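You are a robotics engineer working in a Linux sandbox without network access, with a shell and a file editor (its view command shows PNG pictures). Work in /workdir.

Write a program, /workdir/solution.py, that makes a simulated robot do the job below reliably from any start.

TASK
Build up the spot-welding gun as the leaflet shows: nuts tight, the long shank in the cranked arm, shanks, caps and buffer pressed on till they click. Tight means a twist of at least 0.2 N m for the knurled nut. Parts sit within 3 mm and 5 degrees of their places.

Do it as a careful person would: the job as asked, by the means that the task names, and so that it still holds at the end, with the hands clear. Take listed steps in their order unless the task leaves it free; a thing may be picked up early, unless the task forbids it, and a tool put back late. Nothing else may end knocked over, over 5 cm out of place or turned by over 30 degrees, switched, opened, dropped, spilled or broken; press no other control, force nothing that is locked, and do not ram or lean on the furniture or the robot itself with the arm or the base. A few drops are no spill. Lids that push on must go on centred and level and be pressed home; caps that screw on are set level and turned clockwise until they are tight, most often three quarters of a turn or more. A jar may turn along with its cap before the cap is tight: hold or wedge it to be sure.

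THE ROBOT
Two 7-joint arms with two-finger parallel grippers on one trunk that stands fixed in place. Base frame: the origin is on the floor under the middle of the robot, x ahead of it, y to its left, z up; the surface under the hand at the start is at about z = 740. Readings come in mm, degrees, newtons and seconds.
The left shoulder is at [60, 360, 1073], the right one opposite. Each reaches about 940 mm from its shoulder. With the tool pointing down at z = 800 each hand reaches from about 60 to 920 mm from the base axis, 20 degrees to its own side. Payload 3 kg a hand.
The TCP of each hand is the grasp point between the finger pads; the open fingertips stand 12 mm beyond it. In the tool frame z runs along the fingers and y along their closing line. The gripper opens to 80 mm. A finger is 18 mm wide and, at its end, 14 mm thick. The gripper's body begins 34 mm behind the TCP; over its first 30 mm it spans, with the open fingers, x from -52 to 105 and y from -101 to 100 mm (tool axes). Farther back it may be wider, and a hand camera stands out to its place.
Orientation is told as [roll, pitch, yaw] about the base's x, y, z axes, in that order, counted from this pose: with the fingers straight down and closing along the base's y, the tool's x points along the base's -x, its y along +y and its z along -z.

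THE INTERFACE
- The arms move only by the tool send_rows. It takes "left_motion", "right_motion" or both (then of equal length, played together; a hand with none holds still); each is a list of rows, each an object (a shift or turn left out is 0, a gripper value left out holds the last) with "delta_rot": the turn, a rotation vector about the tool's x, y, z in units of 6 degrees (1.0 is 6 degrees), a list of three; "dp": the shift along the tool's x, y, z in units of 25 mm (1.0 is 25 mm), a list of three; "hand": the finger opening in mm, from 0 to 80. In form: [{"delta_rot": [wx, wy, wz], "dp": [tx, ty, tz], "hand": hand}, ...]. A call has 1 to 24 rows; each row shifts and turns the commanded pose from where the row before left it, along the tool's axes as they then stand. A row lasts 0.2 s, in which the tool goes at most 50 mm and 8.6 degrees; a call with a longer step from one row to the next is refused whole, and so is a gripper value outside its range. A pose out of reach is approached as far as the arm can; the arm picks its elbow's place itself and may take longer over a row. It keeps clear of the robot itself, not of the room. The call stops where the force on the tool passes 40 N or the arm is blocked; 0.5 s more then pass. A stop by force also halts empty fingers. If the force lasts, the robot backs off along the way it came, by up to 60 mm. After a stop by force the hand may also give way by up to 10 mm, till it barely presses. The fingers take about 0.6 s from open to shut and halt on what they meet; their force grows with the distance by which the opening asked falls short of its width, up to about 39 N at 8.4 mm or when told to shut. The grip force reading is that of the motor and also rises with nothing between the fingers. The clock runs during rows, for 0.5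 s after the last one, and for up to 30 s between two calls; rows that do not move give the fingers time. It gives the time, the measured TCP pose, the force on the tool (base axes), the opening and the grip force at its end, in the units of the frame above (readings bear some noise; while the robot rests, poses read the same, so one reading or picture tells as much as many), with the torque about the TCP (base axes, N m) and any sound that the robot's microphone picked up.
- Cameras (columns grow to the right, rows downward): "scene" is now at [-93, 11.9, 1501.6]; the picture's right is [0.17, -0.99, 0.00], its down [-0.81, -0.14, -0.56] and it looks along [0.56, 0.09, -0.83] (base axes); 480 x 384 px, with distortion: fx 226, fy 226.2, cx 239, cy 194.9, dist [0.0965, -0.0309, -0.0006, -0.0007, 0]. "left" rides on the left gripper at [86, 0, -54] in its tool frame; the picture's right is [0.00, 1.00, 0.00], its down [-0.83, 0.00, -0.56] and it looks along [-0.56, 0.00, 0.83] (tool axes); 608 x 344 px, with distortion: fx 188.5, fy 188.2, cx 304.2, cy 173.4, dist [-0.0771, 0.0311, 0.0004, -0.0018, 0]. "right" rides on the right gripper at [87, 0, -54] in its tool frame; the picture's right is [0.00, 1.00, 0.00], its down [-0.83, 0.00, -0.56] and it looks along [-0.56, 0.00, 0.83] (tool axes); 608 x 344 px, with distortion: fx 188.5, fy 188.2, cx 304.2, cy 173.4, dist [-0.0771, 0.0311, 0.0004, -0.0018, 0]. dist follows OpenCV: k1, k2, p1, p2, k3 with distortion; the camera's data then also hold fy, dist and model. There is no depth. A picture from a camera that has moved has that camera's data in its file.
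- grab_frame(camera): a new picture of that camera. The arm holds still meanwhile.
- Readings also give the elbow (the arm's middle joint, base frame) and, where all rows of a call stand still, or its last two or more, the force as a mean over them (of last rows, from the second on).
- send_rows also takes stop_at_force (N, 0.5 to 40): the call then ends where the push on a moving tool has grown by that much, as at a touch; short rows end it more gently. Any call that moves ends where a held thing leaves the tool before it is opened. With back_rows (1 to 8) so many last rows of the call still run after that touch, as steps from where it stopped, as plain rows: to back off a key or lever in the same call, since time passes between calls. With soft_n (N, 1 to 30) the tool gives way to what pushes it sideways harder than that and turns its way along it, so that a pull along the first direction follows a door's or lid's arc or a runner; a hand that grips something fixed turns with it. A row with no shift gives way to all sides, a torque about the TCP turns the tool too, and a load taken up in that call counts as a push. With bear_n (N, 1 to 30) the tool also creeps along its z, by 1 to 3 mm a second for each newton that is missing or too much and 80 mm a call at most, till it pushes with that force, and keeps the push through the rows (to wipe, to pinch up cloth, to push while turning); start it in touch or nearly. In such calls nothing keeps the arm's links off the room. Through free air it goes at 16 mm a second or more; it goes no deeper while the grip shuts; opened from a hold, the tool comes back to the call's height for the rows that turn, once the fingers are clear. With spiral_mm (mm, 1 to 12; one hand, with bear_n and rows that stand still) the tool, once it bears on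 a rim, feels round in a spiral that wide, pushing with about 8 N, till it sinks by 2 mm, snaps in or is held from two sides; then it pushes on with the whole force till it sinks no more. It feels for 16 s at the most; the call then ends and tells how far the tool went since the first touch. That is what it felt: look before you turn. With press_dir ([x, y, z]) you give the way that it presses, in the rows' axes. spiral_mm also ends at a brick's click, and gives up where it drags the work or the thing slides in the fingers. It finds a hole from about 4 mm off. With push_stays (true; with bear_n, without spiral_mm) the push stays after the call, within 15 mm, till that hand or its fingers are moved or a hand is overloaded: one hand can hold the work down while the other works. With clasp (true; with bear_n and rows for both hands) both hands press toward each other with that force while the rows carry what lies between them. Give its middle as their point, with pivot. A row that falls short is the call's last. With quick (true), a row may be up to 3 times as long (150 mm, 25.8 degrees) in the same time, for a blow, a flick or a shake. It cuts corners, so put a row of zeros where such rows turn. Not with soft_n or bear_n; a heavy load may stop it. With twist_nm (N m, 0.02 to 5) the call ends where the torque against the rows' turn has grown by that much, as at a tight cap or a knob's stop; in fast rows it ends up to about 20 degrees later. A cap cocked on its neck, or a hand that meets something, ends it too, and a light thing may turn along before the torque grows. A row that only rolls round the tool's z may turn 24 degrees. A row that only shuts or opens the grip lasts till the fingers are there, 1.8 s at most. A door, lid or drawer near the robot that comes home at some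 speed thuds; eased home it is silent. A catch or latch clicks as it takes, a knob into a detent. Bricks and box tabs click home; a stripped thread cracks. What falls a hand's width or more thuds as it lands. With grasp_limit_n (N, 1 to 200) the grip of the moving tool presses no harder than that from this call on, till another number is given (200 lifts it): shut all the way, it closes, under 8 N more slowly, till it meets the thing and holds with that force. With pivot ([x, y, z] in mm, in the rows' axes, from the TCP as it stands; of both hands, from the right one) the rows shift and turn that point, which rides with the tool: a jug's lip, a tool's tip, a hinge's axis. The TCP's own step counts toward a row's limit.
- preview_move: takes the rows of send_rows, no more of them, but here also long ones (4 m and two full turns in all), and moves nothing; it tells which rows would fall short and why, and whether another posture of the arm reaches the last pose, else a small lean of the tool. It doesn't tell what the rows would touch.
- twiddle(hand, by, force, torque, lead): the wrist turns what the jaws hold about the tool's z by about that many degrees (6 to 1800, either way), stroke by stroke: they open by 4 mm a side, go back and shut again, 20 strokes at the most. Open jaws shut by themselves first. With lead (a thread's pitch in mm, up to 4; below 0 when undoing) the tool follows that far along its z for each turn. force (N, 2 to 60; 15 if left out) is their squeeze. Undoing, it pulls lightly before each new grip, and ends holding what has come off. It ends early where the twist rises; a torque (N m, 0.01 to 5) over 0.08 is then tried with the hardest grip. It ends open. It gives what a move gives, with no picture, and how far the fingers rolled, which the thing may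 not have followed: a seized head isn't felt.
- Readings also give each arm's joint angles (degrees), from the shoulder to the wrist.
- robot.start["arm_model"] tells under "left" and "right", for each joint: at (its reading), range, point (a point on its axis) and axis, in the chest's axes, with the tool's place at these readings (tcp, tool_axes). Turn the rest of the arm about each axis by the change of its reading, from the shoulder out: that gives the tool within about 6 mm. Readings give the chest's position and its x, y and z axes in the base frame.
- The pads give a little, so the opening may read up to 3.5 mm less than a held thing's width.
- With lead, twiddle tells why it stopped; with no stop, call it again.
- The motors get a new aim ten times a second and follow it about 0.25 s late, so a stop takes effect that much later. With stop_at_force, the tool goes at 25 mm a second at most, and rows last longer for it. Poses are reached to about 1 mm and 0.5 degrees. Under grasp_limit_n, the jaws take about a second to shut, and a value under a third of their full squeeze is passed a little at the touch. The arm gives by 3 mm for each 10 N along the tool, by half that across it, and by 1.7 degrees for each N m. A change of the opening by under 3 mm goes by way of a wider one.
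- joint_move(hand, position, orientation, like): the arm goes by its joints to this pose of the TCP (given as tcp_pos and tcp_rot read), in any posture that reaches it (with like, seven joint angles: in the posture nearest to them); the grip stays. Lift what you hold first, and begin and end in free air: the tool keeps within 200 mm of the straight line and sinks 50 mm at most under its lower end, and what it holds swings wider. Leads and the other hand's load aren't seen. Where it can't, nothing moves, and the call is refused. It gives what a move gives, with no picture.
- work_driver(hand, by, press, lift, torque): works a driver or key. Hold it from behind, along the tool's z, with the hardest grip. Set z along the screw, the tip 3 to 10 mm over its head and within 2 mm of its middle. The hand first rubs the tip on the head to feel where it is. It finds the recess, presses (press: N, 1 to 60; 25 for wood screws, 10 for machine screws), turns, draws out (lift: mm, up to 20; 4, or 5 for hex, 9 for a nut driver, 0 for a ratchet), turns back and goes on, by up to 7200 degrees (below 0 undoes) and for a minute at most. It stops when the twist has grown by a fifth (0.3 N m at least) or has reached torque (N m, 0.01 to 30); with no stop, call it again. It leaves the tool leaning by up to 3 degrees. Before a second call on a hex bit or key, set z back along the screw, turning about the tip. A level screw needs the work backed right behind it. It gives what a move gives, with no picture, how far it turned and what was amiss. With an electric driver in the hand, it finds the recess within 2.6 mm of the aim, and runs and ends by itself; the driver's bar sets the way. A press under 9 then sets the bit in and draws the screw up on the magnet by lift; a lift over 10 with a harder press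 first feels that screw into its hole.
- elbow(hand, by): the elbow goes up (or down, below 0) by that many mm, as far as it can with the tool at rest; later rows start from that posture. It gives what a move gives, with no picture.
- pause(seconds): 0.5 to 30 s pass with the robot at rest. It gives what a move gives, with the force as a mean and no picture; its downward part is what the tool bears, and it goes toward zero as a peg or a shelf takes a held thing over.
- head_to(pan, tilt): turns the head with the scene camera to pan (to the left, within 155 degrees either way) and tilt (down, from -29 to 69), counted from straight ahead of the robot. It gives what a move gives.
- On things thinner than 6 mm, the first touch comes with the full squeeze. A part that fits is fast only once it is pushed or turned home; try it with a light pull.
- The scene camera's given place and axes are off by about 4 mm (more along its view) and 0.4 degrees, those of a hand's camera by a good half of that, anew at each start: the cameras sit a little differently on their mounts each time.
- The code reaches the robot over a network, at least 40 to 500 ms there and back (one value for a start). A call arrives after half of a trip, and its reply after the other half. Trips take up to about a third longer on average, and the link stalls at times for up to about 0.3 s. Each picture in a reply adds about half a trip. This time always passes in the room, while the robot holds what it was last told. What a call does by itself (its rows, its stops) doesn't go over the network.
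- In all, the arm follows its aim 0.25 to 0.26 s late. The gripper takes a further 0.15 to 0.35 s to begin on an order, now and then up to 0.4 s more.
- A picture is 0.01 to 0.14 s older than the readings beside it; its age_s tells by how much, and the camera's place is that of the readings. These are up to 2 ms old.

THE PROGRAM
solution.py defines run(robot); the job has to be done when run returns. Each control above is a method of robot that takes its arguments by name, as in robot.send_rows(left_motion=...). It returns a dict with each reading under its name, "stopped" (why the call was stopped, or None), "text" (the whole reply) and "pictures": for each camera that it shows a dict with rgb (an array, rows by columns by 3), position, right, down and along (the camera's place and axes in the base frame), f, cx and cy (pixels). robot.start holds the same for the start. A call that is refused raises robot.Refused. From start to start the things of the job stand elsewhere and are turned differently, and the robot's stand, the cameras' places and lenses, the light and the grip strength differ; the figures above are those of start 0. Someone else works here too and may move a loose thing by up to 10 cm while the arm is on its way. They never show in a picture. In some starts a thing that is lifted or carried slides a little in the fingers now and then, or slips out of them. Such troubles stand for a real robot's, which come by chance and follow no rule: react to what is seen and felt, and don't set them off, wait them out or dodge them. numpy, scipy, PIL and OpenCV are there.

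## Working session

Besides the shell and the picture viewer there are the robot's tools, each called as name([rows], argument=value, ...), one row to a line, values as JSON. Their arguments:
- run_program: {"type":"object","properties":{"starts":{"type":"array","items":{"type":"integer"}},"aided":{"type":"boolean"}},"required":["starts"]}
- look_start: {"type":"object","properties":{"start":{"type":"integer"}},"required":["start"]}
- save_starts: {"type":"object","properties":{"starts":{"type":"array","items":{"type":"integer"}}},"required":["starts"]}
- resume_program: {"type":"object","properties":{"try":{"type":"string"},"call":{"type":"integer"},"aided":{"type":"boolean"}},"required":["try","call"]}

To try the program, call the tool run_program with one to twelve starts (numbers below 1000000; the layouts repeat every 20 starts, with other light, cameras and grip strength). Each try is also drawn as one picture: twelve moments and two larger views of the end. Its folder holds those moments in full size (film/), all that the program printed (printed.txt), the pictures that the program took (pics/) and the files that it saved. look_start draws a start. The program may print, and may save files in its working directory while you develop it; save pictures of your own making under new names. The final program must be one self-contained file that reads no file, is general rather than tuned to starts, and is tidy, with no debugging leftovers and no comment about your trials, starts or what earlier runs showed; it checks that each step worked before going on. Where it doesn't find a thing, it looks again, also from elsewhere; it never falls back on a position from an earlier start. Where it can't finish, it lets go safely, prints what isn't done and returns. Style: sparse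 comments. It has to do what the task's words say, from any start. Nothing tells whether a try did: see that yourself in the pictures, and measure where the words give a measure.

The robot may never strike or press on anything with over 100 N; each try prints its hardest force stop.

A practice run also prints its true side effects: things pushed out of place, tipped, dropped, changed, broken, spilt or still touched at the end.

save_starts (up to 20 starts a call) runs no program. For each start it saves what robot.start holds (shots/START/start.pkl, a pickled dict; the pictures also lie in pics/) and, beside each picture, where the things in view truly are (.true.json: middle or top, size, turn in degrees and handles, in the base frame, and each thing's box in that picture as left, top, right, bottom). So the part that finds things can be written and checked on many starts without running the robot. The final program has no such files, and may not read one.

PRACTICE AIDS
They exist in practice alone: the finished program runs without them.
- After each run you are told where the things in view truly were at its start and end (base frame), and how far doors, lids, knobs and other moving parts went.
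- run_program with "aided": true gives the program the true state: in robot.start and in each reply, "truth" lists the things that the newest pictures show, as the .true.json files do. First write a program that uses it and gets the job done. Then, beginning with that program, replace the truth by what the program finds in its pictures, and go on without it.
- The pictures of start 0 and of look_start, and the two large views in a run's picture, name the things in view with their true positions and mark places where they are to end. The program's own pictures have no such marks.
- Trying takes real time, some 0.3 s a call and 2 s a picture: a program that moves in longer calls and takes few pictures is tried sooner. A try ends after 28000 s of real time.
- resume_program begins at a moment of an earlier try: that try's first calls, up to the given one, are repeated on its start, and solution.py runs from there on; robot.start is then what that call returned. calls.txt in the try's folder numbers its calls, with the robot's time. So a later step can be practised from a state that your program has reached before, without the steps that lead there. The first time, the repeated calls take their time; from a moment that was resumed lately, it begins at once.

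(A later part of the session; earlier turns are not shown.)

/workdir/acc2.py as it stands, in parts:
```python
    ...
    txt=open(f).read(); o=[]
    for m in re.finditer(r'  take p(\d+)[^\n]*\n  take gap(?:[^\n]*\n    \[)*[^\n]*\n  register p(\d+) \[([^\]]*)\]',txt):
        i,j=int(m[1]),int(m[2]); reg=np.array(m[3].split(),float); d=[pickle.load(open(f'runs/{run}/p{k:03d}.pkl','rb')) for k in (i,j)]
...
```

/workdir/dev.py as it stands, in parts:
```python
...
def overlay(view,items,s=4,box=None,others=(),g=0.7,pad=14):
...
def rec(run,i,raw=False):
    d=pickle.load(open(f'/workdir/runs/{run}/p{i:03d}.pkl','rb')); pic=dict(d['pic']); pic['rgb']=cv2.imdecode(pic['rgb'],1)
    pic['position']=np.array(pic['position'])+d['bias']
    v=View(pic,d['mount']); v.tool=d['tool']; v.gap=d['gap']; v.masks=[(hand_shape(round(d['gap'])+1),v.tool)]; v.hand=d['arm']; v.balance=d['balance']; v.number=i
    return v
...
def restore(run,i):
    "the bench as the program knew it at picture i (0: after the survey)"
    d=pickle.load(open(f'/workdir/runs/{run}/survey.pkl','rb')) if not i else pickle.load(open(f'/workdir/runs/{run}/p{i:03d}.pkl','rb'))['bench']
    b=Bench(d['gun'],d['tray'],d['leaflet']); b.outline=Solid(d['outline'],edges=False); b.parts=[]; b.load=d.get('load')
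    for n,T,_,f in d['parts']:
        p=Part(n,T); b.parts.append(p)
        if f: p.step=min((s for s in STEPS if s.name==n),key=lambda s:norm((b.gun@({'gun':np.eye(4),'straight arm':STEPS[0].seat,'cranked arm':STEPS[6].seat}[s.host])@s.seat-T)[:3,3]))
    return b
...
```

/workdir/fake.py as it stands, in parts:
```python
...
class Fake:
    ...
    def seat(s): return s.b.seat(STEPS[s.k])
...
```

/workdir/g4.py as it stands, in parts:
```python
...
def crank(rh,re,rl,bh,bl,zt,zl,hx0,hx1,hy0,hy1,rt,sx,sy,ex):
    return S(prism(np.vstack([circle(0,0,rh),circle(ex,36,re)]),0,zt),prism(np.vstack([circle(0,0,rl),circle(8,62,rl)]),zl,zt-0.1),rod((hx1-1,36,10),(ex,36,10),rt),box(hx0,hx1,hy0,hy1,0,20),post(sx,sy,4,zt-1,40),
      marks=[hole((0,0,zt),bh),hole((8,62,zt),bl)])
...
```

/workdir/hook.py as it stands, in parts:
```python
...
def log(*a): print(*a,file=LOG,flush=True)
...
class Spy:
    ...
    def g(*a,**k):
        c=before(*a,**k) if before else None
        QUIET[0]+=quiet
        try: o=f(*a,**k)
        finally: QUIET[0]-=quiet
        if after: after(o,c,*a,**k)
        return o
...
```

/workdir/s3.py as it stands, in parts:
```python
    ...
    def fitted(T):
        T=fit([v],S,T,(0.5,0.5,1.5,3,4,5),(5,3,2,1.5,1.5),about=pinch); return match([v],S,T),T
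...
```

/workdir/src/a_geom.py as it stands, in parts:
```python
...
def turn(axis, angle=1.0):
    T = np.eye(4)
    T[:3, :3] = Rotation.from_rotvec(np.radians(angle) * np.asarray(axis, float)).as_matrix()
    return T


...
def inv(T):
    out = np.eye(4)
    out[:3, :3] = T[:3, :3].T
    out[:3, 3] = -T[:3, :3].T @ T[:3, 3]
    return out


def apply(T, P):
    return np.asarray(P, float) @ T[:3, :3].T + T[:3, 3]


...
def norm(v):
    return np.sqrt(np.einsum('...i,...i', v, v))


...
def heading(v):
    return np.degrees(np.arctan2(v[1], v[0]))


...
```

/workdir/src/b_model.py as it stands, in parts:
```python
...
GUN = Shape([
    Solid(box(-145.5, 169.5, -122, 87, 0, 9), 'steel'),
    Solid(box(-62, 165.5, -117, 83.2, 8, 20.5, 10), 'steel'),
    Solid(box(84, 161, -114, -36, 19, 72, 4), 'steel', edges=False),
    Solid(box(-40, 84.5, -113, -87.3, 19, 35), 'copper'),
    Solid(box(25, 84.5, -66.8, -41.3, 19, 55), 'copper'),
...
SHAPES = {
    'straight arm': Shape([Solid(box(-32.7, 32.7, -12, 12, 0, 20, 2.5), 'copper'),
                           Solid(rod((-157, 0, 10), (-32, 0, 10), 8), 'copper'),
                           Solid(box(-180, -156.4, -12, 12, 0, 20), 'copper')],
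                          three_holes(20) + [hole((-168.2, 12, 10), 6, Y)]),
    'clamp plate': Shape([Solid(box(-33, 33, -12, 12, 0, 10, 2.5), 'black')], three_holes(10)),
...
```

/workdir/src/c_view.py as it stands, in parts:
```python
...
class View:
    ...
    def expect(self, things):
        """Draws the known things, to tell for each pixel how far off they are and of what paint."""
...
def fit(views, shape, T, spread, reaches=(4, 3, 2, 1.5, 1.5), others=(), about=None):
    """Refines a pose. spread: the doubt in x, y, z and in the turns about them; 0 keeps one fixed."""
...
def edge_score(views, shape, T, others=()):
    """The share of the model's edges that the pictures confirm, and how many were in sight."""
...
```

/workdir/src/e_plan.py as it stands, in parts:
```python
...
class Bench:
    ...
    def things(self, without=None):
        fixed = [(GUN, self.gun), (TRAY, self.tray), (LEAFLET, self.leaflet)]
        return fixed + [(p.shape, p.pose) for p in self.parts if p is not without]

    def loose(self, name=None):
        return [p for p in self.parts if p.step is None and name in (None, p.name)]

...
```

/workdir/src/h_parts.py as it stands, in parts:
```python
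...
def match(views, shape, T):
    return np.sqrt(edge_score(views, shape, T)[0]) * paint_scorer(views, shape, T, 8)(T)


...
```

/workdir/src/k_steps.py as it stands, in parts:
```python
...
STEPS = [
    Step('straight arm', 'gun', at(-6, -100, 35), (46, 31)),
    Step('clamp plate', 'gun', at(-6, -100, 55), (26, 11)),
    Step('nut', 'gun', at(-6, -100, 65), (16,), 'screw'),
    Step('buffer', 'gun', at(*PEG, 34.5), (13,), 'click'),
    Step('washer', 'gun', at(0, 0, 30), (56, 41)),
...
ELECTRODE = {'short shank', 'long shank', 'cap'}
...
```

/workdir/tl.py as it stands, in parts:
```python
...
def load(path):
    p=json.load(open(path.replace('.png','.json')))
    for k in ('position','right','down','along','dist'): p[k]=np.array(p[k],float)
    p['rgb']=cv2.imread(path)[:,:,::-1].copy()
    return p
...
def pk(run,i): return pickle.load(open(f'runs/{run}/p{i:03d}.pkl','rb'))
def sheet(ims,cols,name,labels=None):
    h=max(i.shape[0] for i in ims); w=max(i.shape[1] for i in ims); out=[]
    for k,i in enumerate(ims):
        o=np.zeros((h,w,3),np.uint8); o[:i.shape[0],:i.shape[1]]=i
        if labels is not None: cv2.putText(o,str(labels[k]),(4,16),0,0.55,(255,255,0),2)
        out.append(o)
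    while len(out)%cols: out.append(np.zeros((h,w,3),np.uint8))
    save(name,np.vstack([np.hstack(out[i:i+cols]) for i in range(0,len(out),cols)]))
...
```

```bash
cd /workdir && for s in 40 41 44 46 47 48 50 51; do echo == $s; python lg.py 017_start$s 16,17,18,19 | grep -E "STEP|pinch|reseat|push|hold p.* True .*-?[3-9]\.[0-9] |travel|bring" | head -24 | cut -c1-170; done
```

```text
== 40
STEP 16 short shank t1782.6 pic115
  push calls 17 at [-0.8 0.3 1.3] drop 0 misses  ['snap'] pitch 18
STEP 17 long shank t1826.8 pic118
  push calls 18 at [0.6 -0.5 -1.3] drop 0 misses  ['snap'] pitch 0
  pinch 3:59.3 200:71.2 ['snap']
STEP 18 cap t1905.7 pic124
  push calls 13 at [-0.6 -0.3 2.7] drop 0 misses  [] pitch 0
  pinch 3:60.1* 200:73.6 ['snap', 'pop']
 !reseat short shank 4:15.8 200:15.2 ['snap', 'pop', 'snap']
STEP 19 cap t2009.0 pic128
  hold p131 True [-0.1 -0.0 0.3] [-0.0 -7.8 -0.0] 
  push calls 21 at [2.1 0.4 -3.7] drop 0 misses  ['pop'] pitch 8
 !pinch failed 3:63.0 200:79.7 ['pop']
 !push calls 11 at [0.7 -0.9 4.3] drop 0 misses [-0.1 1.3] ['pop', 'snap'] pitch 0
 !pinch failed 3:60.6 200:80.0 ['pop', 'snap']
== 41
STEP 16 short shank t4140.1 pic201
  push calls 12 at [-0.5 0.6 1.3] drop 0 misses  ['snap'] pitch 0
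STEP 17 long shank t4179.2 pic204
  push calls 21 at [0.5 0.5 -2.9] drop 0 misses  ['snap'] pitch 0
  pinch 3:59.1 200:71.1 ['snap']
STEP 18 cap t4250.3 pic209
  push calls 19 at [-0.0 0.8 3.3] drop 0 misses  [] pitch 0
  pinch 3:60.6* 200:73.2 ['snap']
STEP 19 cap t4322.5 pic213
  push calls 22 at [0.2 0.9 -1.9] drop 0 misses  [] pitch 0
  pinch 3:74.7 6:74.3 9:74.1 12:72.9* 200:80.0 ['snap']
== 44
STEP 16 short shank t1720.9 pic97
  push calls 14 at [-0.4 0.5 1.3] drop 0 misses  ['snap'] pitch 0
STEP 17 long shank t1768.2 pic100
  push calls 18 at [0.5 0.8 -1.6] drop 0 misses  ['snap'] pitch 0
  pinch 3:59.4 200:71.5 ['snap']
STEP 18 cap t1862.4 pic106
 !push calls 18 at [0.7 -0.3 4.8] drop 0 misses [0.4 0.6] ['pop', 'snap'] pitch 0
  pinch 3:60.8* 200:72.7 ['pop', 'snap', 'snap', 'pop']
 !reseat short shank 4:15.7 200:14.7 ['pop', 'snap', 'snap', 'pop', 'snap']
STEP 19 cap t1976.8 pic110
  push calls 17 at [0.2 0.6 -2.4] drop 0 misses  [] pitch 0
  pinch 3:73.1* 200:80.0 ['snap', 'pop']
 !reseat long shank 4:15.4 200:14.4 ['snap', 'pop']
  pinch 3:73.5 6:73.5 9:73.5 12:73.6 15:73.3 18:73.3 200:79.9 ['snap', 'pop']
 !reseat long shank 4:15.5 200:14.8* ['snap', 'pop', 'pop', 'snap']
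  pinch 3:74.4 6:73.5* 200:79.9 ['snap', 'pop', 'pop', 'snap', 'snap', 'pop']
 !reseat short shank 4:15.7 200:14.7 ['snap', 'pop', 'pop', 'snap', 'snap', 'pop', 'pop', 'snap']
  pinch 3:73.2 6:73.2 9:73.2 12:73.1 15:73.1 18:72.6 200:80.1 ['snap', 'pop', 'pop', 'snap', 'snap', 'pop', 'pop', 'snap']
 !reseat long shank 4:15.6 200:14.5 ['snap', 'pop', 'pop', 'snap', 'snap', 'pop', 'pop', 'snap', 'snap']
  pinch 3:73.4 200:80.1 ['snap', 'pop', 'pop', 'snap', 'snap', 'pop', 'pop', 'snap', 'snap']
== 46
STEP 16 short shank t1721.8 pic103
  push calls 15 at [0.0 -0.4 0.8] drop 0 misses  ['snap'] pitch 0
STEP 17 long shank t1779.5 pic106
  push calls 18 at [0.7 0.0 -1.3] drop 0 misses  [] pitch 0
  pinch 3:59.5* 200:71.9 ['snap']
STEP 18 cap t1857.5 pic111
  push calls 14 at [-0.1 -0.3 2.2] drop 0 misses  [] pitch 0
  pinch 3:60.2* 200:73.1 ['snap', 'pop']
 !reseat short shank 4:15.5 200:14.7 ['snap', 'pop', 'snap']
STEP 19 cap t1961.1 pic115
  push calls 18 at [-0.3 1.1 -4.3] drop 0 misses  ['pop', 'snap'] pitch 0
  pinch 3:73.6* 200:80.2 ['pop', 'snap', 'snap', 'pop']
 !reseat long shank 4:15.6 200:14.5 ['pop', 'snap', 'snap', 'pop']
  pinch 3:73.9 6:73.7 9:73.3 12:73.5 15:73.4 18:73.3 200:80.0 ['pop', 'snap', 'snap', 'pop']
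 !reseat long shank 4:15.2 200:15.2 ['pop', 'snap', 'snap', 'pop']
  pinch 3:73.8 6:73.3 9:73.2 12:73.3 15:73.2 18:73.3 200:79.9 ['pop', 'snap', 'snap', 'pop']
 !reseat short shank 4:15.5 200:15.2 ['pop', 'snap', 'snap', 'pop', 'pop', 'snap']
  pinch 3:73.6 6:73.5 9:73.3 12:73.2 15:73.0 18:73.0 200:80.1 ['pop', 'snap', 'snap', 'pop', 'pop', 'snap']
 !reseat long shank 4:15.9 200:15.0 ['pop', 'snap', 'snap', 'pop', 'pop', 'snap']
  pinch 3:73.6 6:73.5 9:73.4 12:73.3 15:73.3 18:73.2 200:80.1 ['pop', 'snap', 'snap', 'pop', 'pop', 'snap']
== 47
STEP 16 short shank t1709.8 pic108
  push calls 16 at [-0.9 0.6 0.6] drop 0 misses  [] pitch 0
  pinch 3:46.5* 200:57.9 ['snap']
STEP 17 long shank t1776.4 pic112
  push calls 15 at [0.8 0.5 -1.8] drop 0 misses  ['snap'] pitch 0
  pinch 3:59.2 200:72.1 ['snap']
STEP 18 cap t1849.2 pic117
  push calls 14 at [-0.1 0.2 3.5] drop 0 misses  [] pitch 10
  pinch 3:61.4 6:61.3 9:61.2 12:59.7* 200:73.0 ['snap', 'pop']
 !reseat short shank 4:15.7 200:15.2 ['snap', 'pop', 'snap']
STEP 19 cap t1959.0 pic121
 !travel failed left [711.1 414.9 805.9] [692.9 -83.2 878.1] stopped in row 5 (left hand): the force on the tool passed its limit at 40 N (the readings are from after the
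 !bring failed gap 0.0
== 48
STEP 16 short shank t2135.7 pic127
  push calls 14 at [-0.5 0.4 0.1] drop 0 misses  ['snap'] pitch 0
STEP 17 long shank t2185.4 pic130
  push calls 25 at [0.7 1.6 -5.1] drop 0 misses  [] pitch 0
  pinch 3:59.0* 200:71.8 ['snap']
STEP 18 cap t2292.9 pic135
  push calls 14 at [-0.1 0.8 2.7] drop 0 misses  [] pitch 0
  pinch 3:61.3 6:60.1* 200:73.4 ['snap', 'pop']
 !reseat short shank 4:15.3 200:14.6 ['snap', 'pop', 'snap']
STEP 19 cap t2413.7 pic139
 !push failed calls 23 at [0.5 2.0 -9.3] drop 0 misses  [] pitch 0
  push calls 22 at [0.1 -0.8 -5.5] drop 0 misses  [] pitch 0
 !pinch failed 3:59.7 200:79.6 []
== 50
STEP 16 short shank t2009.7 pic123
  push calls 13 at [-0.6 0.3 2.8] drop 0 misses  [] pitch 0
  pinch 3:46.1* 200:58.3 ['snap']
STEP 17 long shank t2076.5 pic127
  push calls 24 at [0.5 0.9 -2.2] drop 0 misses  [] pitch 0
  pinch 3:59.1* 200:71.9 ['snap']
STEP 18 cap t2167.5 pic132
  push calls 11 at [-0.0 0.1 3.5] drop 0 misses  [] pitch 0
  pinch 3:61.4 6:61.4 9:61.3 12:59.9* 200:73.3 ['snap', 'pop']
 !reseat short shank 4:15.8 200:15.3 ['snap', 'pop', 'snap']
STEP 19 cap t2275.8 pic136
  hold p139 True [-0.0 0.1 -0.3] [-0.0 -7.6 -0.0] 
 !push failed calls 22 at [1.6 1.0 -9.0] drop 0 misses  ['pop'] pitch 8
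 !push failed calls 21 at [-3.4 0.1 -9.2] drop 0 misses  ['pop'] pitch 8
  push calls 11 at [0.4 -0.0 4.1] drop 0 misses  ['pop'] pitch 32
 !pinch failed 3:28.9 200:79.5 ['pop']
 !travel failed left [622.2 414.3 810.2] [618.1 413.1 794.2] stopped in row 3 (left hand): the force on the tool passed its limit at 40 N (the readings are from after the
 !bring failed gap 14.9
  push calls 24 at [-1.3 -0.9 -3.2] drop 0 misses  ['pop', 'pop'] pitch 20
 !pinch failed 3:35.2 200:80.2 ['pop', 'pop']
== 51
STEP 16 short shank t1922.1 pic118
  push calls 14 at [-0.4 0.8 0.8] drop 0 misses  ['snap'] pitch 0
STEP 17 long shank t1969.8 pic121
  push calls 17 at [0.4 1.1 -1.2] drop 0 misses  [] pitch 0
  pinch 3:59.3* 200:71.5 ['snap']
STEP 18 cap t2049.6 pic126
  push calls 14 at [0.2 0.1 2.7] drop 0 misses  [] pitch 0
  pinch 3:61.5 6:60.4* 200:73.2 ['snap', 'pop']
 !reseat short shank 4:15.4 200:15.0 ['snap', 'pop']
  pinch 3:60.6 6:60.6 9:60.3 12:60.5 15:60.5 18:60.5 200:73.1 ['snap', 'pop']
 !reseat short shank 4:15.7 200:14.9 ['snap', 'pop', 'snap']
STEP 19 cap t2256.1 pic131
  push calls 21 at [0.4 1.5 -5.1] drop 0 misses  [] pitch 0
  pinch 3:74.4 6:74.4 9:73.2* 200:79.9 ['snap', 'pop']
 !reseat long shank 4:15.6 200:14.5* ['snap', 'pop', 'pop', 'snap']
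 !pinch failed 3:59.5 200:80.2 ['snap', 'pop', 'pop', 'snap']
 !push calls 23 at [1.6 -1.0 4.2] drop 0 misses [0.5 0.7] [-1.3 -0.4] ['snap', 'pop', 'pop', 'snap'] pitch 18
 !pinch failed 3:59.6 200:79.6 ['snap', 'pop', 'pop', 'snap']
```

```bash
cd /workdir && python lg.py 017_start47 19 v | head -32 | cut -c1-260; for s in 40 41 43 44 45 46 48 49 50 51; do grep -H -B2 "passed its limit" runs/017_start$s/log.txt | grep "^runs.*    \[" | cut -c10-250; done
```

```text
STEP 19 cap t1959.0 pic121
 choose 3.2 fit L-18/0 y-1 cap [656.5 -169.4 755.8] t89 <T[26.5 584.4 29.2] t90> 0s
    [1131] l 3  t1960.7 [666.6 414.0 876.2] r[0.2 0.0 0.5] F[0.4 -0.8 0.2] M[0.0 0.03 -0.03] gap 27.7 gf 0.0 q[-4 25 -1 114 0 40 -5] 
    [1132] l 21  t1965.5 [656.8 -169.5 810.6] r[-0.1 -17.9 -1.1] F[-0.1 -0.1 0.8] M[-0.03 -0.01 0.0] gap 30.1 gf 0.0 q[46 59 -4 69 -14 39 53] 
    [1133] pic 122 left
  approach p122 q0.55 off [0.7 0.8 0.0] -0.1  <T[-0.1 -0.3 0.2] t90>
    [1134] l 7 {'stop_at_force': 6} t1967.9 [656.0 -168.8 781.5] r[-0.1 -17.9 -1.1] F[-0.3 0.3 -0.4] M[-0.02 -0.01 0.03] gap 30.1 gf 0.0 q[46 62 -4 68 -14 37 54] 
    [1135] l 1  t1968.8 [656.0 -168.8 781.7] r[-0.1 -17.9 -1.1] F[-0.2 0.1 -0.4] M[0.0 0.0 0.01] gap 30.1 gf 0.0 q[46 62 -4 68 -14 37 54] 
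    [1136] l 1  t1969.7 [655.0 -169.9 781.6] r[-0.1 -17.9 -1.1] F[0.3 -0.3 0.2] M[0.01 0.0 0.04] gap 30.1 gf 0.0 q[46 62 -4 68 -14 38 54] 
    [1137] l 8 {'stop_at_force': 5} t1971.9 [655.1 -170.0 762.4] r[-0.1 -17.9 -1.1] F[0.7 0.3 -0.1] M[0.01 0.02 0.0] gap 30.1 gf 0.1 q[46 65 -4 66 -14 37 54] 
    [1138] l 2  t1973.4 [655.2 -169.9 762.4] r[-0.1 -17.9 -1.1] F[0.2 0.7 0.7] M[0.01 -0.02 0.03] gap 17.6 gf 29.0 q[46 65 -4 66 -14 37 54] 
    [1139] pic 123 left
    [1140] l 4 {'stop_at_force': 16} t1975.2 [655.4 -170.1 771.6] r[-0.1 -17.8 -1.2] F[0.8 0.3 -3.2] M[-0.04 -0.04 -0.13] gap 17.6 gf 28.9 q[46 64 -4 67 -14 37 54] 
  take gap 17.6/16.0 q0.48  <T[-0.6 -0.5 0.0] t90>
    [1141] l 5  t1977.0 [654.1 -171.0 875.2] r[-0.2 -17.7 -1.1] F[1.2 -0.6 -2.9] M[-0.11 0.0 -0.07] gap 17.6 gf 29.6 q[45 52 -2 72 -15 44 52] 
    [1142] l 21  t1978.5 [693.9 -83.7 878.2] r[-0.5 -17.9 -1.1] F[0.8 0.0 0.7] M[0.02 -0.05 -0.02] gap 0.0 gf 23.0 q[37 46 -2 82 -15 37 46] {row 5 (left hand): the force on the tool passed its limit at 40 N (the readings are from after the stop)'}
 !travel failed left [711.1 414.9 805.9] [692.9 -83.2 878.1] stopped in row 5 (left hand): the force on the tool passed its limit at 40 N (the readings are from after the stop)
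 !bring failed gap 0.0
 !search cap [692.9 -83.2 775.0]
    [1143] l 24  t1984.2 [349.3 539.3 1025.1] r[-0.4 -1.2 -9.6] F[0.1 0.1 -0.3] M[0.05 0.0 0.03] gap 0.0 gf 22.5 q[-19 -36 -13 159 -8 56 -35] 
    [1144] l 2  t1985.2 [313.1 543.8 1034.1] r[-0.3 -0.1 -10.0] F[0.2 -0.6 0.0] M[-0.01 0.0 0.06] gap 0.0 gf 22.8 q[-22 -43 -14 162 -11 61 -37] 
    [1145] l 1  t1986.1 [311.1 538.6 1040.9] r[0.2 0.2 -10.1] F[0.3 0.4 0.1] M[0.0 -0.04 0.01] gap 0.0 gf 22.7 q[-22 -44 -13 162 -11 62 -36] 
  elbow sag 99
    [1146] r elbow {'by': 200} t1987.2 [310.9 -540.7 1040.1] r[-0.1 0.1 10.1] F[-0.4 0.1 -0.5] M[-0.02 -0.02 0.01] gap 37.3 gf 0.1 q[-18 -45 -17 162 -14 63 -34] 
    [1147] r 21  t1992.9 [715.6 -74.4 880.2] r[-0.1 0.0 23.3] F[0.0 0.6 -0.1] M[0.0 0.0 -0.01] gap 80.0 gf 0.1 q[21 42 3 86 -2 53 2] 
    [1148] pic 124 right
    [1149] r 11  t1996.8 [688.7 -60.0 879.3] r[0.0 0.1 98.7] F[0.5 0.0 -0.7] M[0.04 0.0 0.03] gap 80.0 gf 0.1 q[11 40 17 91 -14 51 -65] 
    [1150] pic 125 right
    [1151] r 20  t2001.9 [707.1 -101.6 879.9] r[0.3 0.1 -51.5] F[-0.7 -0.3 -0.7] M[0.05 -0.05 0.05] gap 80.0 gf 0.0 q[30 39 -10 92 8 50 68] 
    [1152] pic 126 right
 !review 3 last p126 forgot [] found [] missing ['cap']
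    [1153] r 24  t2008.7 [744.7 -92.2 886.5] r[0.3 11.3 130.8] F[0.1 -0.1 -0.4] M[0.0 -0.01 0.02] gap 80.0 gf 0.0 q[11 45 16 82 -28 54 -92] 
start44/log.txt-    [933] l 13 {'twist_nm': 0.15} t1634.5 [527.0 150.2 822.4] r[0.0 0.2 150.5] F[-0.6 0.9 3.0] M[-0.05 0.04 -0.04] gap 24.9 gf 35.6 q[-45 50 66 129 -66 50 -142] 
start44/log.txt-    [934] l 1  t1635.9 [526.9 150.1 821.4] r[0.0 0.2 150.6] F[0.5 -0.2 0.3] M[0.02 -0.02 0.04] gap 33.7 gf 0.1 q[-45 50 66 129 -66 50 -142] 
start44/log.txt:    [935] l 13  t1638.4 [526.9 150.4 822.4] r[-0.3 0.1 -73.9] F[0.8 1.4 -0.4] M[0.0 -0.01 -0.01] gap 33.7 gf 0.1 q[-31 34 52 131 -47 36 -18] {'stopped': 'stopped in row 8 (left hand): the force on the tool passed its limit at
start45/log.txt-    [389] l 7 {'stop_at_force': 6} t697.3 [503.5 218.1 818.1] r[0.4 18.0 88.9] F[0.7 0.0 0.1] M[0.03 0.02 0.0] gap 43.7 gf 0.1 q[6 16 11 143 42 22 66] 
start45/log.txt-    [390] l 8 {'stop_at_force': 5} t699.5 [503.9 218.1 800.6] r[0.4 18.0 88.9] F[-0.3 0.4 0.3] M[-0.01 0.01 0.0] gap 43.7 gf 0.1 q[5 19 12 142 43 20 64] 
start45/log.txt:    [391] l 2  t700.8 [496.6 218.3 800.5] r[1.2 18.1 88.7] F[-1.9 0.4 0.0] M[0.0 -0.72 -0.04] gap 17.7 gf 39.1 q[5 19 12 143 43 20 64] {'stopped': 'stopped in row 1 (left hand): the force on the tool passed its limit at 40 N 
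start50/log.txt-    [2368] l 4 {'stop_at_force': 16} t4196.4 [617.0 413.2 768.6] r[-3.1 1.7 15.0] F[0.3 0.5 -0.7] M[-0.03 0.0 0.03] gap 14.8 gf 21.0 q[-26 35 18 122 -16 27 19] 
start50/log.txt:    [2369] l 4  t4197.8 [618.6 412.3 794.2] r[-3.4 1.2 15.1] F[0.6 0.3 -0.9] M[0.0 0.01 0.05] gap 14.9 gf 21.0 q[-27 32 20 123 -14 28 18] {'stopped': 'stopped in row 3 (left hand): the force on the tool passed its limit at 40
```

```bash
cd /workdir && for s in 40:7 51:7 45:4; do python lg.py 017_start${s%:*} ${s#*:} v | grep -B9 -m1 "bring failed" | cut -c1-210; python lg.py 017_start${s%:*} ${s#*:} | sed -n 2p; done; grep -h "take gap" runs/01[57]_*/log.txt | grep "/16.0" | awk '{print $3}' | sort | uniq -c | tr '\n' ' '
```

```text
    [553] l 11  t808.8 [502.4 -93.3 814.1] r[0.1 10.2 -90.1] F[-0.2 -0.4 0.1] M[-0.01 -0.03 -0.01] gap 44.2 gf 0.0 q[24 42 26 100 -31 53 -24] 
    [554] pic 69 left
  approach p69 q0.80 off [0.0 -0.7 -0.0] 0.0  <T[-1.3 0.9 -0.3] t0>
    [555] l 7 {'stop_at_force': 6} t811.0 [501.7 -94.2 788.3] r[0.1 10.2 -90.1] F[0.3 0.2 1.7] M[0.0 -0.02 -0.04] gap 44.2 gf 0.0 q[25 45 24 99 -32 51 -23] 
    [556] l 7 {'stop_at_force': 5} t813.0 [501.3 -93.6 769.5] r[0.1 10.2 -90.1] F[-0.4 -0.5 0.0] M[-0.02 -0.03 0.0] gap 44.2 gf 0.0 q[26 47 24 98 -33 50 -22] 
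    [557] l 2  t814.8 [501.4 -93.7 769.7] r[0.1 10.2 -90.1] F[0.0 -1.4 -0.1] M[0.02 0.0 0.01] gap 28.4 gf 26.0 q[26 47 24 98 -33 50 -22] 
    [558] pic 70 left
    [559] l 4 {'stop_at_force': 16} t816.4 [501.5 -93.9 780.3] r[0.1 10.2 -90.1] F[0.5 0.9 -0.4] M[-0.03 0.0 -0.03] gap 28.4 gf 26.0 q[26 46 24 99 -32 50 -22] 
  take gap 28.4/30.0 q0.69  <T[-1.3 0.5 -0.8] t1>
 !bring failed gap 28.4
 choose 2.4 fit L9/0 y-90 large bush [503.3 -93.2 752.3] t0 <T[-1.3 0.2 -0.3] t0> 1s
    [421] l 20  t820.0 [347.9 -30.2 815.1] r[0.1 9.9 -120.1] F[0.2 -0.5 0.3] M[0.01 0.03 0.01] gap 44.5 gf 0.1 q[23 23 30 135 -37 35 -36] 
    [422] pic 68 left
  approach p68 q0.83 off [-0.4 -0.9 -0.0] 0.0  <T[0.7 1.5 0.0] t0>
    [423] l 7 {'stop_at_force': 6} t822.9 [348.2 -30.6 787.8] r[0.1 9.9 -120.1] F[-0.3 0.4 -0.3] M[-0.01 0.0 -0.01] gap 44.5 gf 0.0 q[25 27 27 134 -42 33 -33] 
    [424] l 7 {'stop_at_force': 5} t825.2 [347.6 -29.9 769.2] r[0.1 9.9 -120.0] F[0.3 -0.5 0.3] M[0.0 0.01 0.0] gap 44.5 gf 0.0 q[27 30 25 133 -44 31 -30] 
    [425] l 2  t826.8 [347.6 -29.9 769.2] r[0.1 9.9 -120.0] F[0.5 -0.9 -0.2] M[0.04 0.0 -0.03] gap 28.0 gf 41.5 q[27 30 25 133 -44 31 -30] 
    [426] pic 69 left
    [427] l 4 {'stop_at_force': 16} t829.1 [347.5 -30.1 779.4] r[0.1 9.9 -120.0] F[-0.2 0.6 -0.6] M[0.01 -0.02 0.01] gap 28.0 gf 40.5 q[26 28 26 133 -43 32 -32] 
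  take gap 28.0/30.0 q0.66  <T[0.4 1.1 -0.3] t0>
 !bring failed gap 28.0
 choose 2.4 fit L9/0 y-120 large bush [347.6 -29.6 752.0] t0 <T[0.4 0.6 -0.0] t0> 1s
    [302] l 18  t532.8 [588.1 -86.7 807.4] r[0.0 18.1 -120.1] F[0.8 0.7 -0.5] M[0.0 0.0 -0.04] gap 47.9 gf 0.0 q[26 50 22 85 -42 59 -52] 
    [303] pic 51 left
  approach p51 q0.74 off [-0.1 -1.2 0.0] 0.0  <T[0.1 1.5 -0.8] t0>
    [304] l 7 {'stop_at_force': 6} t535.0 [587.3 -88.3 780.4] r[0.0 18.1 -120.1] F[-1.1 -0.3 0.4] M[0.04 -0.02 0.0] gap 47.9 gf 0.1 q[27 53 21 84 -43 57 -51] 
    [305] l 7 {'stop_at_force': 5} t537.0 [588.8 -88.6 762.4] r[0.0 18.0 -120.1] F[-1.8 0.4 0.1] M[0.01 -0.01 0.0] gap 47.9 gf 0.1 q[28 56 21 83 -43 56 -51] 
    [306] l 2  t538.9 [588.9 -88.6 762.5] r[0.0 18.0 -120.1] F[0.2 -0.8 0.2] M[-0.01 0.0 0.03] gap 32.2 gf 39.2 q[28 56 21 83 -43 56 -51] 
    [307] pic 52 left
    [308] l 4 {'stop_at_force': 16} t540.5 [588.8 -88.7 772.6] r[0.0 18.0 -120.1] F[1.1 -0.2 -1.6] M[-0.01 -0.02 0.01] gap 32.2 gf 39.1 q[28 54 21 83 -43 57 -51] 
  take gap 32.2/34.0 q0.66  <T[0.1 0.5 -0.4] t1>
 !bring failed gap 32.2
 choose 4.2 fit L17/0 y-120 washer [588.0 -87.3 757.8] t0 <T[-0.0 0.3 -0.8] t0> 1s
      3 14.3/16.0       2 14.4/16.0       4 14.5/16.0       6 14.6/16.0       9 14.7/16.0       9 14.8/16.0      12 14.9/16.0       6 15.0/16.0       2 15.1/16.0       5 15.2/16.0       2 15.3/16.0       4 15.4/16.0       5 15.5/16.0       6 15.6/16.0       5 15.7/16.0       5 15.8/16.0       1 15.9/16.0       1 16.0/16.0       1 17.6/16.0 Exception ignored on flushing sys.stdout:
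BrokenPipeError: [Errno 32] Broken pipe
```

```bash
cd /workdir && cat > s4.py <<'E'
from dev import *
import glob,re
S=SHAPES['cranked arm']
for run in sorted(glob.glob('runs/017_*')+glob.glob('runs/015_*')):
    L=open(run+'/log.txt').read().split('\n'); run=run.split('/')[1]; step=None; last=None; out=[]
    for l in L:
        if l.startswith('STEP'): step=int(l.split()[1])
        m=re.match(r'.{1,2}hold p(\d+)',l)
        if m and step==7:
            i=int(m[1]); v=rec(run,i); b=restore(run,i); crank=b.fitted('cranked arm'); seat=b.seat(STEPS[6])
            for p in b.parts:
                if p.name=='large bush': p.pose=v.tool@list(b.load.values())[0][1]
            v.expect(b.things(crank))
            Ts=[fit([v],S,seat@turn(Z,a),(2,2,0,0,0,3),(7,5,3,2,1.5),about=seat) for a in (0,-2.5,2.5)]
            crank.pose=T=max(Ts,key=lambda T:edge_score([v],S,T)[0]); q=edge_score([v],S,T)
            v.expect(b.things()[1:]); G=fit([v],GUN,b.gun,(1,1,0,0,0,0),(3,2,1.5,1.5))
            o=inv(seat)@T; g=(inv(b.gun)@G)[:2,3]
            out.append('p%d hub %s y%.1f q%.2f gun %s rel %.1f'%(i,o[:2,3].round(1),heading(o[:3,0]),q[0],g.round(1),norm(o[:2,3]-g)))
        if step==7 and 'push' in l[:8]: out.append('FAIL' if 'failed' in l else 'ok%d'%(l.split('misses')[1].count('[')-1)); out.append('\n      ')
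    print(run[:3]+run[-3:],' '.join(out[:18]).rstrip())
E
PYTHONPATH=.:$PYTHONPATH OMP_NUM_THREADS=1 python s4.py
```

```text
015t21 p60 hub [-0.  1.] y-0.3 q0.72 gun [ 0.3 -0.1] rel 1.1 ok1
015t22 p100 hub [ 1.5 -0. ] y-0.3 q0.68 gun [-0.  -0.1] rel 1.5 ok5
015t23 p114 hub [2.  1.4] y-0.7 q0.65 gun [ 0.4 -0.3] rel 2.4 ok9
015t24 p59 hub [0.2 0.2] y0.4 q0.70 gun [ 0.3 -0.2] rel 0.5 ok0
015t25 p68 hub [-1.1 -0.5] y-0.3 q0.69 gun [-0.1 -0.4] rel 1.1 ok0
015t27 p62 hub [0.2 1.4] y-0.2 q0.69 gun [0.4 0.1] rel 1.3 ok1
015t29 
015t30 p72 hub [-0.3  0.9] y0.1 q0.71 gun [0.2 0.1] rel 1.0 ok0
015t33 p62 hub [-0.2 -0.2] y-0.0 q0.70 gun [ 0.3 -0.2] rel 0.4 ok0
015t38 
015t39 p58 hub [-0.1  1.3] y0.2 q0.61 gun [ 0.2 -0.1] rel 1.5 ok0
017t40 p76 hub [ 0.3 -0.1] y0.4 q0.69 gun [-0.   0.1] rel 0.3 ok1
017t41 p79 hub [1.4 2.7] y2.7 q0.74 gun [0.3 0.2] rel 2.8 FAIL 
       p80 hub [1.2 2.5] y2.6 q0.72 gun [ 0.3 -0.2] rel 2.8 FAIL 
       p86 hub [0.4 2.2] y2.5 q0.72 gun [ 0.2 -0.3] rel 2.5 FAIL 
       p87 hub [0.8 3.3] y2.9 q0.81 gun [0.3 0.1] rel 3.3 FAIL 
       p93 hub [1.  2.9] y2.6 q0.70 gun [ 0.6 -0.1] rel 3.0 FAIL 
       p94 hub [0.9 3.3] y2.8 q0.75 gun [ 0.4 -0.1] rel 3.4 p95 hub [0.6 3.1] y2.9 q0.78 gun [ 0.1 -0.2] rel 3.4 FAIL
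017t42 p67 hub [1.8 1.7] y2.0 q0.63 gun [0.4 0.3] rel 2.0 FAIL 
       p68 hub [1.8 1.8] y2.3 q0.69 gun [0.2 0.1] rel 2.4 p74 hub [1.6 1.1] y2.0 q0.68 gun [ 0.  -0.3] rel 2.1 FAIL 
       p75 hub [1.1 1.5] y2.2 q0.74 gun [-0.   0.1] rel 1.9 p76 hub [1.4 0.7] y2.1 q0.76 gun [ 0.1 -0.6] rel 1.9 ok2
017t43 
017t44 p58 hub [-0.  -0.2] y0.3 q0.70 gun [-0.1  0. ] rel 0.2 ok0
017t45 
017t46 p55 hub [ 1.  -0.4] y0.3 q0.70 gun [0.2 0.1] rel 0.9 ok2
017t47 p63 hub [0.3 1.5] y0.3 q0.72 gun [-0.1  0.2] rel 1.4 ok1
017t48 p83 hub [1.7 0.1] y-0.5 q0.75 gun [ 0.6 -0.3] rel 1.2 ok2
017t49 p63 hub [0.1 0.1] y-0.2 q0.73 gun [ 0.1 -0.1] rel 0.2 ok0
017t50 p67 hub [1.2 0.3] y0.4 q0.74 gun [0.4 0.1] rel 0.9 ok2
017t51 p75 hub [0.1 0.5] y0.5 q0.65 gun [-0.5 -0. ] rel 0.8 ok1
```

```bash
cd /workdir && cat > s5.py <<'E'
import re,sys,glob
for f in sorted(glob.glob(f'runs/{sys.argv[1]}*/log.txt')):
    step=None; row=[]; n=0
    for l in open(f):
        if l.startswith('STEP'): step=int(l.split()[1]); n=0
        if step in eval(sys.argv[2]) and n<2:
            m=re.match(r'    \. at \[(.*)\] F \[(.*)\] (.*)',l)
            if m:
                p=[float(x) for x in m[1].split()]; F=[float(x) for x in m[2].split()]
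                if p[2]<(9 if step>17 else 5): row.append('%.1f:%.1f'%(p[2],F[2])+('(%.0f)'%(F[0]**2+F[1]**2)**.5 if F[0]**2+F[1]**2>4 else ''))
            if 'push' in l[:8]: print(f[9:16],step,' '.join(row),'FAIL' if 'failed' in l else '',l.split('misses')[1].strip()[:40]); row=[]; n+=1
E
python s5.py 017_ "(17,19)"
```

```text
start40 17 4.7:0.1 3.0:1.3(4) 2.0:0.5 1.6:-0.8 0.8:0.6 0.7:0.0 -0.2:2.9 -0.4:2.5 -1.2:3.9 -1.3:0.3  ['snap'] pitch 0
start40 19 7.7:-0.9 5.8:-0.2 5.0:-0.9 3.9:-1.1 3.1:-0.1 0.4:0.4(4) 0.2:-0.3(3) -0.4:0.8 -0.7:0.1 -1.5:1.6 -2.0:1.9(4) -2.3:2.3 -2.9:3.2(3) -3.4:2.9 -3.9:3.9 -3.8:1.7(2) -3.8:2.3(2) -3.7:-0.4  ['pop'] pitch 8
start40 19 8.9:5.6 8.1:3.5 7.0:6.6 6.2:5.5 8.1:0.4 6.8:0.2 6.1:1.4 4.3:0.3  [-0.1 1.3] ['pop', 'snap'] pitch 0
start41 17 2.7:0.1 1.3:-0.1(4) 0.7:0.8 -0.4:0.3 -0.9:1.9 -1.5:3.6 -1.8:1.8 -2.0:1.6 -3.4:2.9 -3.6:2.4 -3.6:0.4(3) -3.1:-2.8 -2.9:-0.7  ['snap'] pitch 0
start41 19 8.2:0.1 6.6:-0.7 5.5:0.0 3.4:-0.6 3.6:-1.0 2.9:0.2(3) 1.8:0.5 1.1:0.4 0.6:1.8 0.1:2.3 -0.9:2.9 -1.3:1.1 -2.1:3.4 -3.0:4.4 -3.3:3.7 -3.5:3.2 -3.7:1.6 -2.3:-0.7(2) -1.9:-0.9  [] pitch 0
start44 17 3.4:-0.4(3) 2.7:1.0(3) 1.8:2.2(4) 0.7:0.4 -0.2:1.1 -0.4:3.0(3) -1.5:3.0(2) -1.6:3.1(4) -1.6:0.9  ['snap'] pitch 0
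start44 19 7.8:0.1 6.8:0.0 4.7:-0.0 3.5:0.5(4) 1.6:-0.1 0.8:0.6(2) 0.8:-0.5 -0.7:0.2 -1.0:2.7 -1.5:2.4 -2.0:4.6 -2.4:3.1 -2.4:0.3  [] pitch 0
start46 17 4.7:-0.4(2) 4.0:1.5 2.7:-0.6 1.9:0.6 0.7:0.3 0.0:0.9 -0.4:2.3 -0.9:3.0 -1.1:3.3 -1.3:2.7 -1.3:1.4  [] pitch 0
start46 19 8.3:-0.7 6.4:-0.5 5.5:-0.5 4.1:-0.6 2.8:-0.7 1.8:0.1 0.8:-1.1 -0.2:-1.3 -0.3:1.1(3) -1.6:-0.6 -2.9:-0.9 -4.0:1.3 -4.2:2.5 -4.3:2.5 -4.3:1.0  ['pop', 'snap'] pitch 0
start47 17 3.3:0.6(3) 1.4:-0.1(3) 1.3:-0.6(3) 0.4:-0.8 -0.1:2.6 -1.7:2.9(3) -1.8:-0.8  ['snap'] pitch 0
start48 17 2.6:1.8(3) 1.5:0.6(3) 0.2:1.1 -0.4:-0.2 -1.5:0.2 -1.5:0.1 -2.5:0.5(2) -3.0:0.6 -3.7:1.9 -4.4:2.2 -5.8:3.0 -5.8:3.6(3) -6.1:3.8 -6.2:3.1 -5.3:2.3 -5.1:1.7  [] pitch 0
start48 19 7.8:0.5 7.0:0.5 5.9:0.1 4.0:1.4(2) 3.6:0.5(2) 2.7:1.6(4) 1.4:2.1 0.1:1.3(2) -0.7:0.3 -1.9:-0.6 -1.8:-0.5 -3.3:0.3 -3.5:-0.4 -4.6:0.4 -4.9:0.9(2) -5.6:2.4 -6.3:1.4(2) -6.9:1.8 -8.3:2.2 -9.3:2.3 FAIL [] pitch 0
start48 19 7.5:1.0 6.7:0.8 5.9:1.0 4.0:-0.1 3.1:-0.4 1.7:0.6 1.6:0.5 0.5:-0.0 -0.1:-1.1 -1.1:0.6 -2.2:1.2 -3.8:2.6 -3.7:0.2 -3.6:1.0 -4.2:2.7 -5.6:3.4 -5.8:3.7 -5.5:2.0 -5.5:1.4  [] pitch 0
start50 17 3.0:2.3(4) 2.0:1.8(4) 1.0:0.7 0.3:1.3 -1.8:2.5(2) -1.7:2.1 -2.9:1.6 -3.5:2.1 -3.8:3.3 -3.9:3.8(2) -3.7:2.9 -3.6:2.0 -3.6:2.4 -2.3:2.0(2) -2.2:1.3  [] pitch 0
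start50 19 8.3:0.4 7.4:1.4 5.3:0.9 4.4:0.9 2.8:0.3 1.4:0.4(3) 1.4:1.0(3) 0.5:0.1 -1.3:0.8(2) -2.3:1.1(3) -2.5:0.6(3) -3.4:1.4 -4.6:3.0 -5.7:1.6 -5.8:2.0 -6.5:1.4(3) -7.1:2.6 -8.9:2.0 -9.0:1.6 FAIL ['pop'] pitch 8
start50 19 8.5:1.1 7.2:1.1 6.0:1.4(2) 4.9:1.4(3) 3.0:0.9 2.1:2.2 0.9:1.5 -0.0:2.4 -0.3:0.5 -0.9:1.9 -1.9:1.5 -2.9:0.6 -4.2:0.6 -5.6:1.3 -6.3:2.4 -6.5:0.7 -8.0:2.5 -9.2:3.7 FAIL ['pop'] pitch 8
start51 17 2.4:-0.5 1.6:0.5 1.5:0.4(2) 0.5:-0.3 -0.5:1.9 -1.0:3.9 -1.4:2.8 -1.5:2.6 -1.2:0.8  [] pitch 0
start51 19 8.3:-0.5 7.0:-0.3 6.0:0.9 4.3:0.5 2.8:0.4 2.0:0.3 1.5:1.2(2) 0.8:2.9(4) 0.1:1.1(3) -1.4:0.8(5) -2.8:0.1(2) -3.9:0.7 -3.9:0.5(2) -4.6:1.6 -4.9:3.8(2) -5.1:3.1 -5.2:2.3 -5.1:1.0  [] pitch 0
start51 19 8.8:5.0 8.1:4.3 7.1:5.6 6.2:7.0 7.9:-0.3 7.0:0.1 6.0:1.2 5.6:4.3 5.0:5.9 4.6:5.7 6.0:0.2 5.2:0.5 4.9:2.1 4.6:5.0 4.0:6.9 3.8:6.1 4.0:3.8 4.2:1.7 4.2:0.9  [0.5 0.7] [-1.3 -0.4] ['snap', 'pop', 'p
```

```bash
cd /workdir && cat > s6.py <<'E'
from dev import *
import glob,re
S=SHAPES['cranked arm']; ims=[]
for run in sorted(glob.glob('runs/017_*')):
    L=open(run+'/log.txt').read().split('\n'); run=run.split('/')[1]; step=None; out=[]
    for l in L:
        if l.startswith('STEP'): step=int(l.split()[1])
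        m=re.match(r'  register p(\d+)',l)
        if m and step in (17,19) and len(out)<7:
            i=int(m[1]); v=rec(run,i); b=restore(run,i); crank=b.fitted('cranked arm'); seat=b.seat(STEPS[6]); d=pk(run,i)
            for n,h in b.load.values():
                min(b.loose(n),key=lambda p:norm(p.centre-v.tool[:3,3])).pose=v.tool@h
            own=[p for p in b.parts if p.step and p.step.host=='cranked arm' and p.name in ELECTRODE]
            b.parts=[p for p in b.parts if p not in own]
            v.expect(b.things(crank))
            Ts=[fit([v],S,seat@turn(Z,a),(0.5,0.2,0.3,0,0,1.5),(5,3,2,1.5),about=seat) for a in (1.5,0,-1.5,-3)]
            T=max(Ts,key=lambda T:match([v],S,T)); q=edge_score([v],S,T)
            tip=lambda T:(apply(inv(seat)@T,(-174,36,10))-(-174,36,10))
            t=[t for t in d['truth'] or [] if 'cranked' in t['name']]
            e=(t[0]['centre']-apply(T,S.centre))@seat[:3,1] if t else 0
            out.append('%d%s tip%s q%.2f/%d e%.1f |'%(step,'E' if b.load else 's',tip(T).round(1),*q,e))
            if b.load and len(ims)<6: ims.append(overlay(v,[(S,T)],1.3,np.array([100,20,508,300])))
    if out: print(run[-2:],' '.join(out))
sheet(ims,3,'v/a.png')
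E
PYTHONPATH=.:$PYTHONPATH OMP_NUM_THREADS=1 python s6.py
```

```text
40 17s tip[-1.2 -3.8  0.1] q0.65/350 e-0.8 | 17s tip[-0.3  1.7  0.1] q0.66/350 e-1.3 | 17E tip[0.2 2.6 0.4] q0.71/266 e-1.9 | 17s tip[0.9 2.8 0.2] q0.64/350 e-1.0 | 19E tip[-0.1  2.   0.4] q0.65/295 e-0.6 | 19E tip[-0.1  2.2  0.5] q0.55/296 e-0.7 | 19s tip[0.2 3.3 0.2] q0.60/196 e-1.2 |
41 17s tip[-0.6 -1.9  0.2] q0.72/350 e0.2 | 17E tip[-0.4 -0.8  0.4] q0.68/270 e-0.3 | 17s tip[ 0.2 -0.2  0.2] q0.67/331 e-0.6 | 19E tip[-0.   0.2  0.4] q0.62/283 e-0.7 | 19s tip[1.2 3.7 0.2] q0.65/350 e-0.5 |
44 17s tip[-0.7 -2.3  0.2] q0.68/350 e0.4 | 17s tip[-0.1  0.3  0. ] q0.64/350 e0.2 | 17E tip[0.3 0.9 0.3] q0.72/262 e-0.2 | 17s tip[0.4 0.6 0. ] q0.72/290 e-0.0 | 19E tip[0.1 0.6 0.4] q0.67/296 e0.0 | 19s tip[0.8 1.6 0. ] q0.67/304 e0.6 | 19s tip[1.3 4.2 0. ] q0.69/304 e0.3 |
46 17s tip[0.3 3.8 0.1] q0.66/350 e-0.3 | 17E tip[0.4 5.2 0.2] q0.71/270 e-1.0 | 17s tip[1.3 5.6 0. ] q0.66/350 e-1.1 | 19E tip[0.4 4.6 0.2] q0.61/306 e-0.6 | 19s tip[ 0.8  4.3 -0. ] q0.64/350 e-0.5 | 19s tip[1.4 6.9 0. ] q0.67/350 e-0.8 | 19s tip[ 1.5  8.6 -0.1] q0.67/350 e-0.5 |
47 17s tip[0.2 2.2 0.1] q0.64/350 e1.4 | 17E tip[-0.1  3.4  0.5] q0.61/270 e0.8 | 17s tip[1.1 4.4 0.2] q0.59/350 e0.4 |
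48 17s tip[0.4 3.8 0.2] q0.66/350 e0.3 | 17E tip[0.5 5.  0.5] q0.72/264 e-0.3 | 17s tip[ 1.8 10.1 -0.1] q0.66/270 e0.2 | 19E tip[-0.  -0.1  0.4] q0.72/289 e-0.8 | 19E tip[0.7 6.  0.8] q0.61/301 e0.2 | 19s tip[ 2.  11.5 -0.1] q0.67/288 e-0.4 |
50 17s tip[0.5 7.1 0.1] q0.60/350 e0.9 | 17E tip[0.7 8.1 0.2] q0.62/278 e0.4 | 17s tip[ 0.7 10.  -0. ] q0.59/226 e0.5 | 19E tip[-0.7 -1.1  0.4] q0.61/274 e-0.2 | 19E tip[-1.  -1.   0.6] q0.61/269 e-0.2 | 19E tip[0.6 7.3 0.6] q0.51/259 e0.7 | 19E tip[ 1.9 10.   0.2] q0.55/301 e-0.5 |
51 17s tip[0.6 3.5 0.3] q0.66/350 e0.7 | 17E tip[0.8 4.7 0.5] q0.62/276 e0.2 | 17s tip[ 1.3  5.2 -0. ] q0.68/263 e-0.0 | 19E tip[0.4 2.8 0.4] q0.58/288 e1.1 | 19s tip[ 1.2  5.6 -0.1] q0.62/278 e-0.2 | 19s tip[ 1.   4.4 -0.1] q0.64/276 e0.4 | 19E tip[-0.7 -1.7  0.4] q0.53/210 e0.3 |
```

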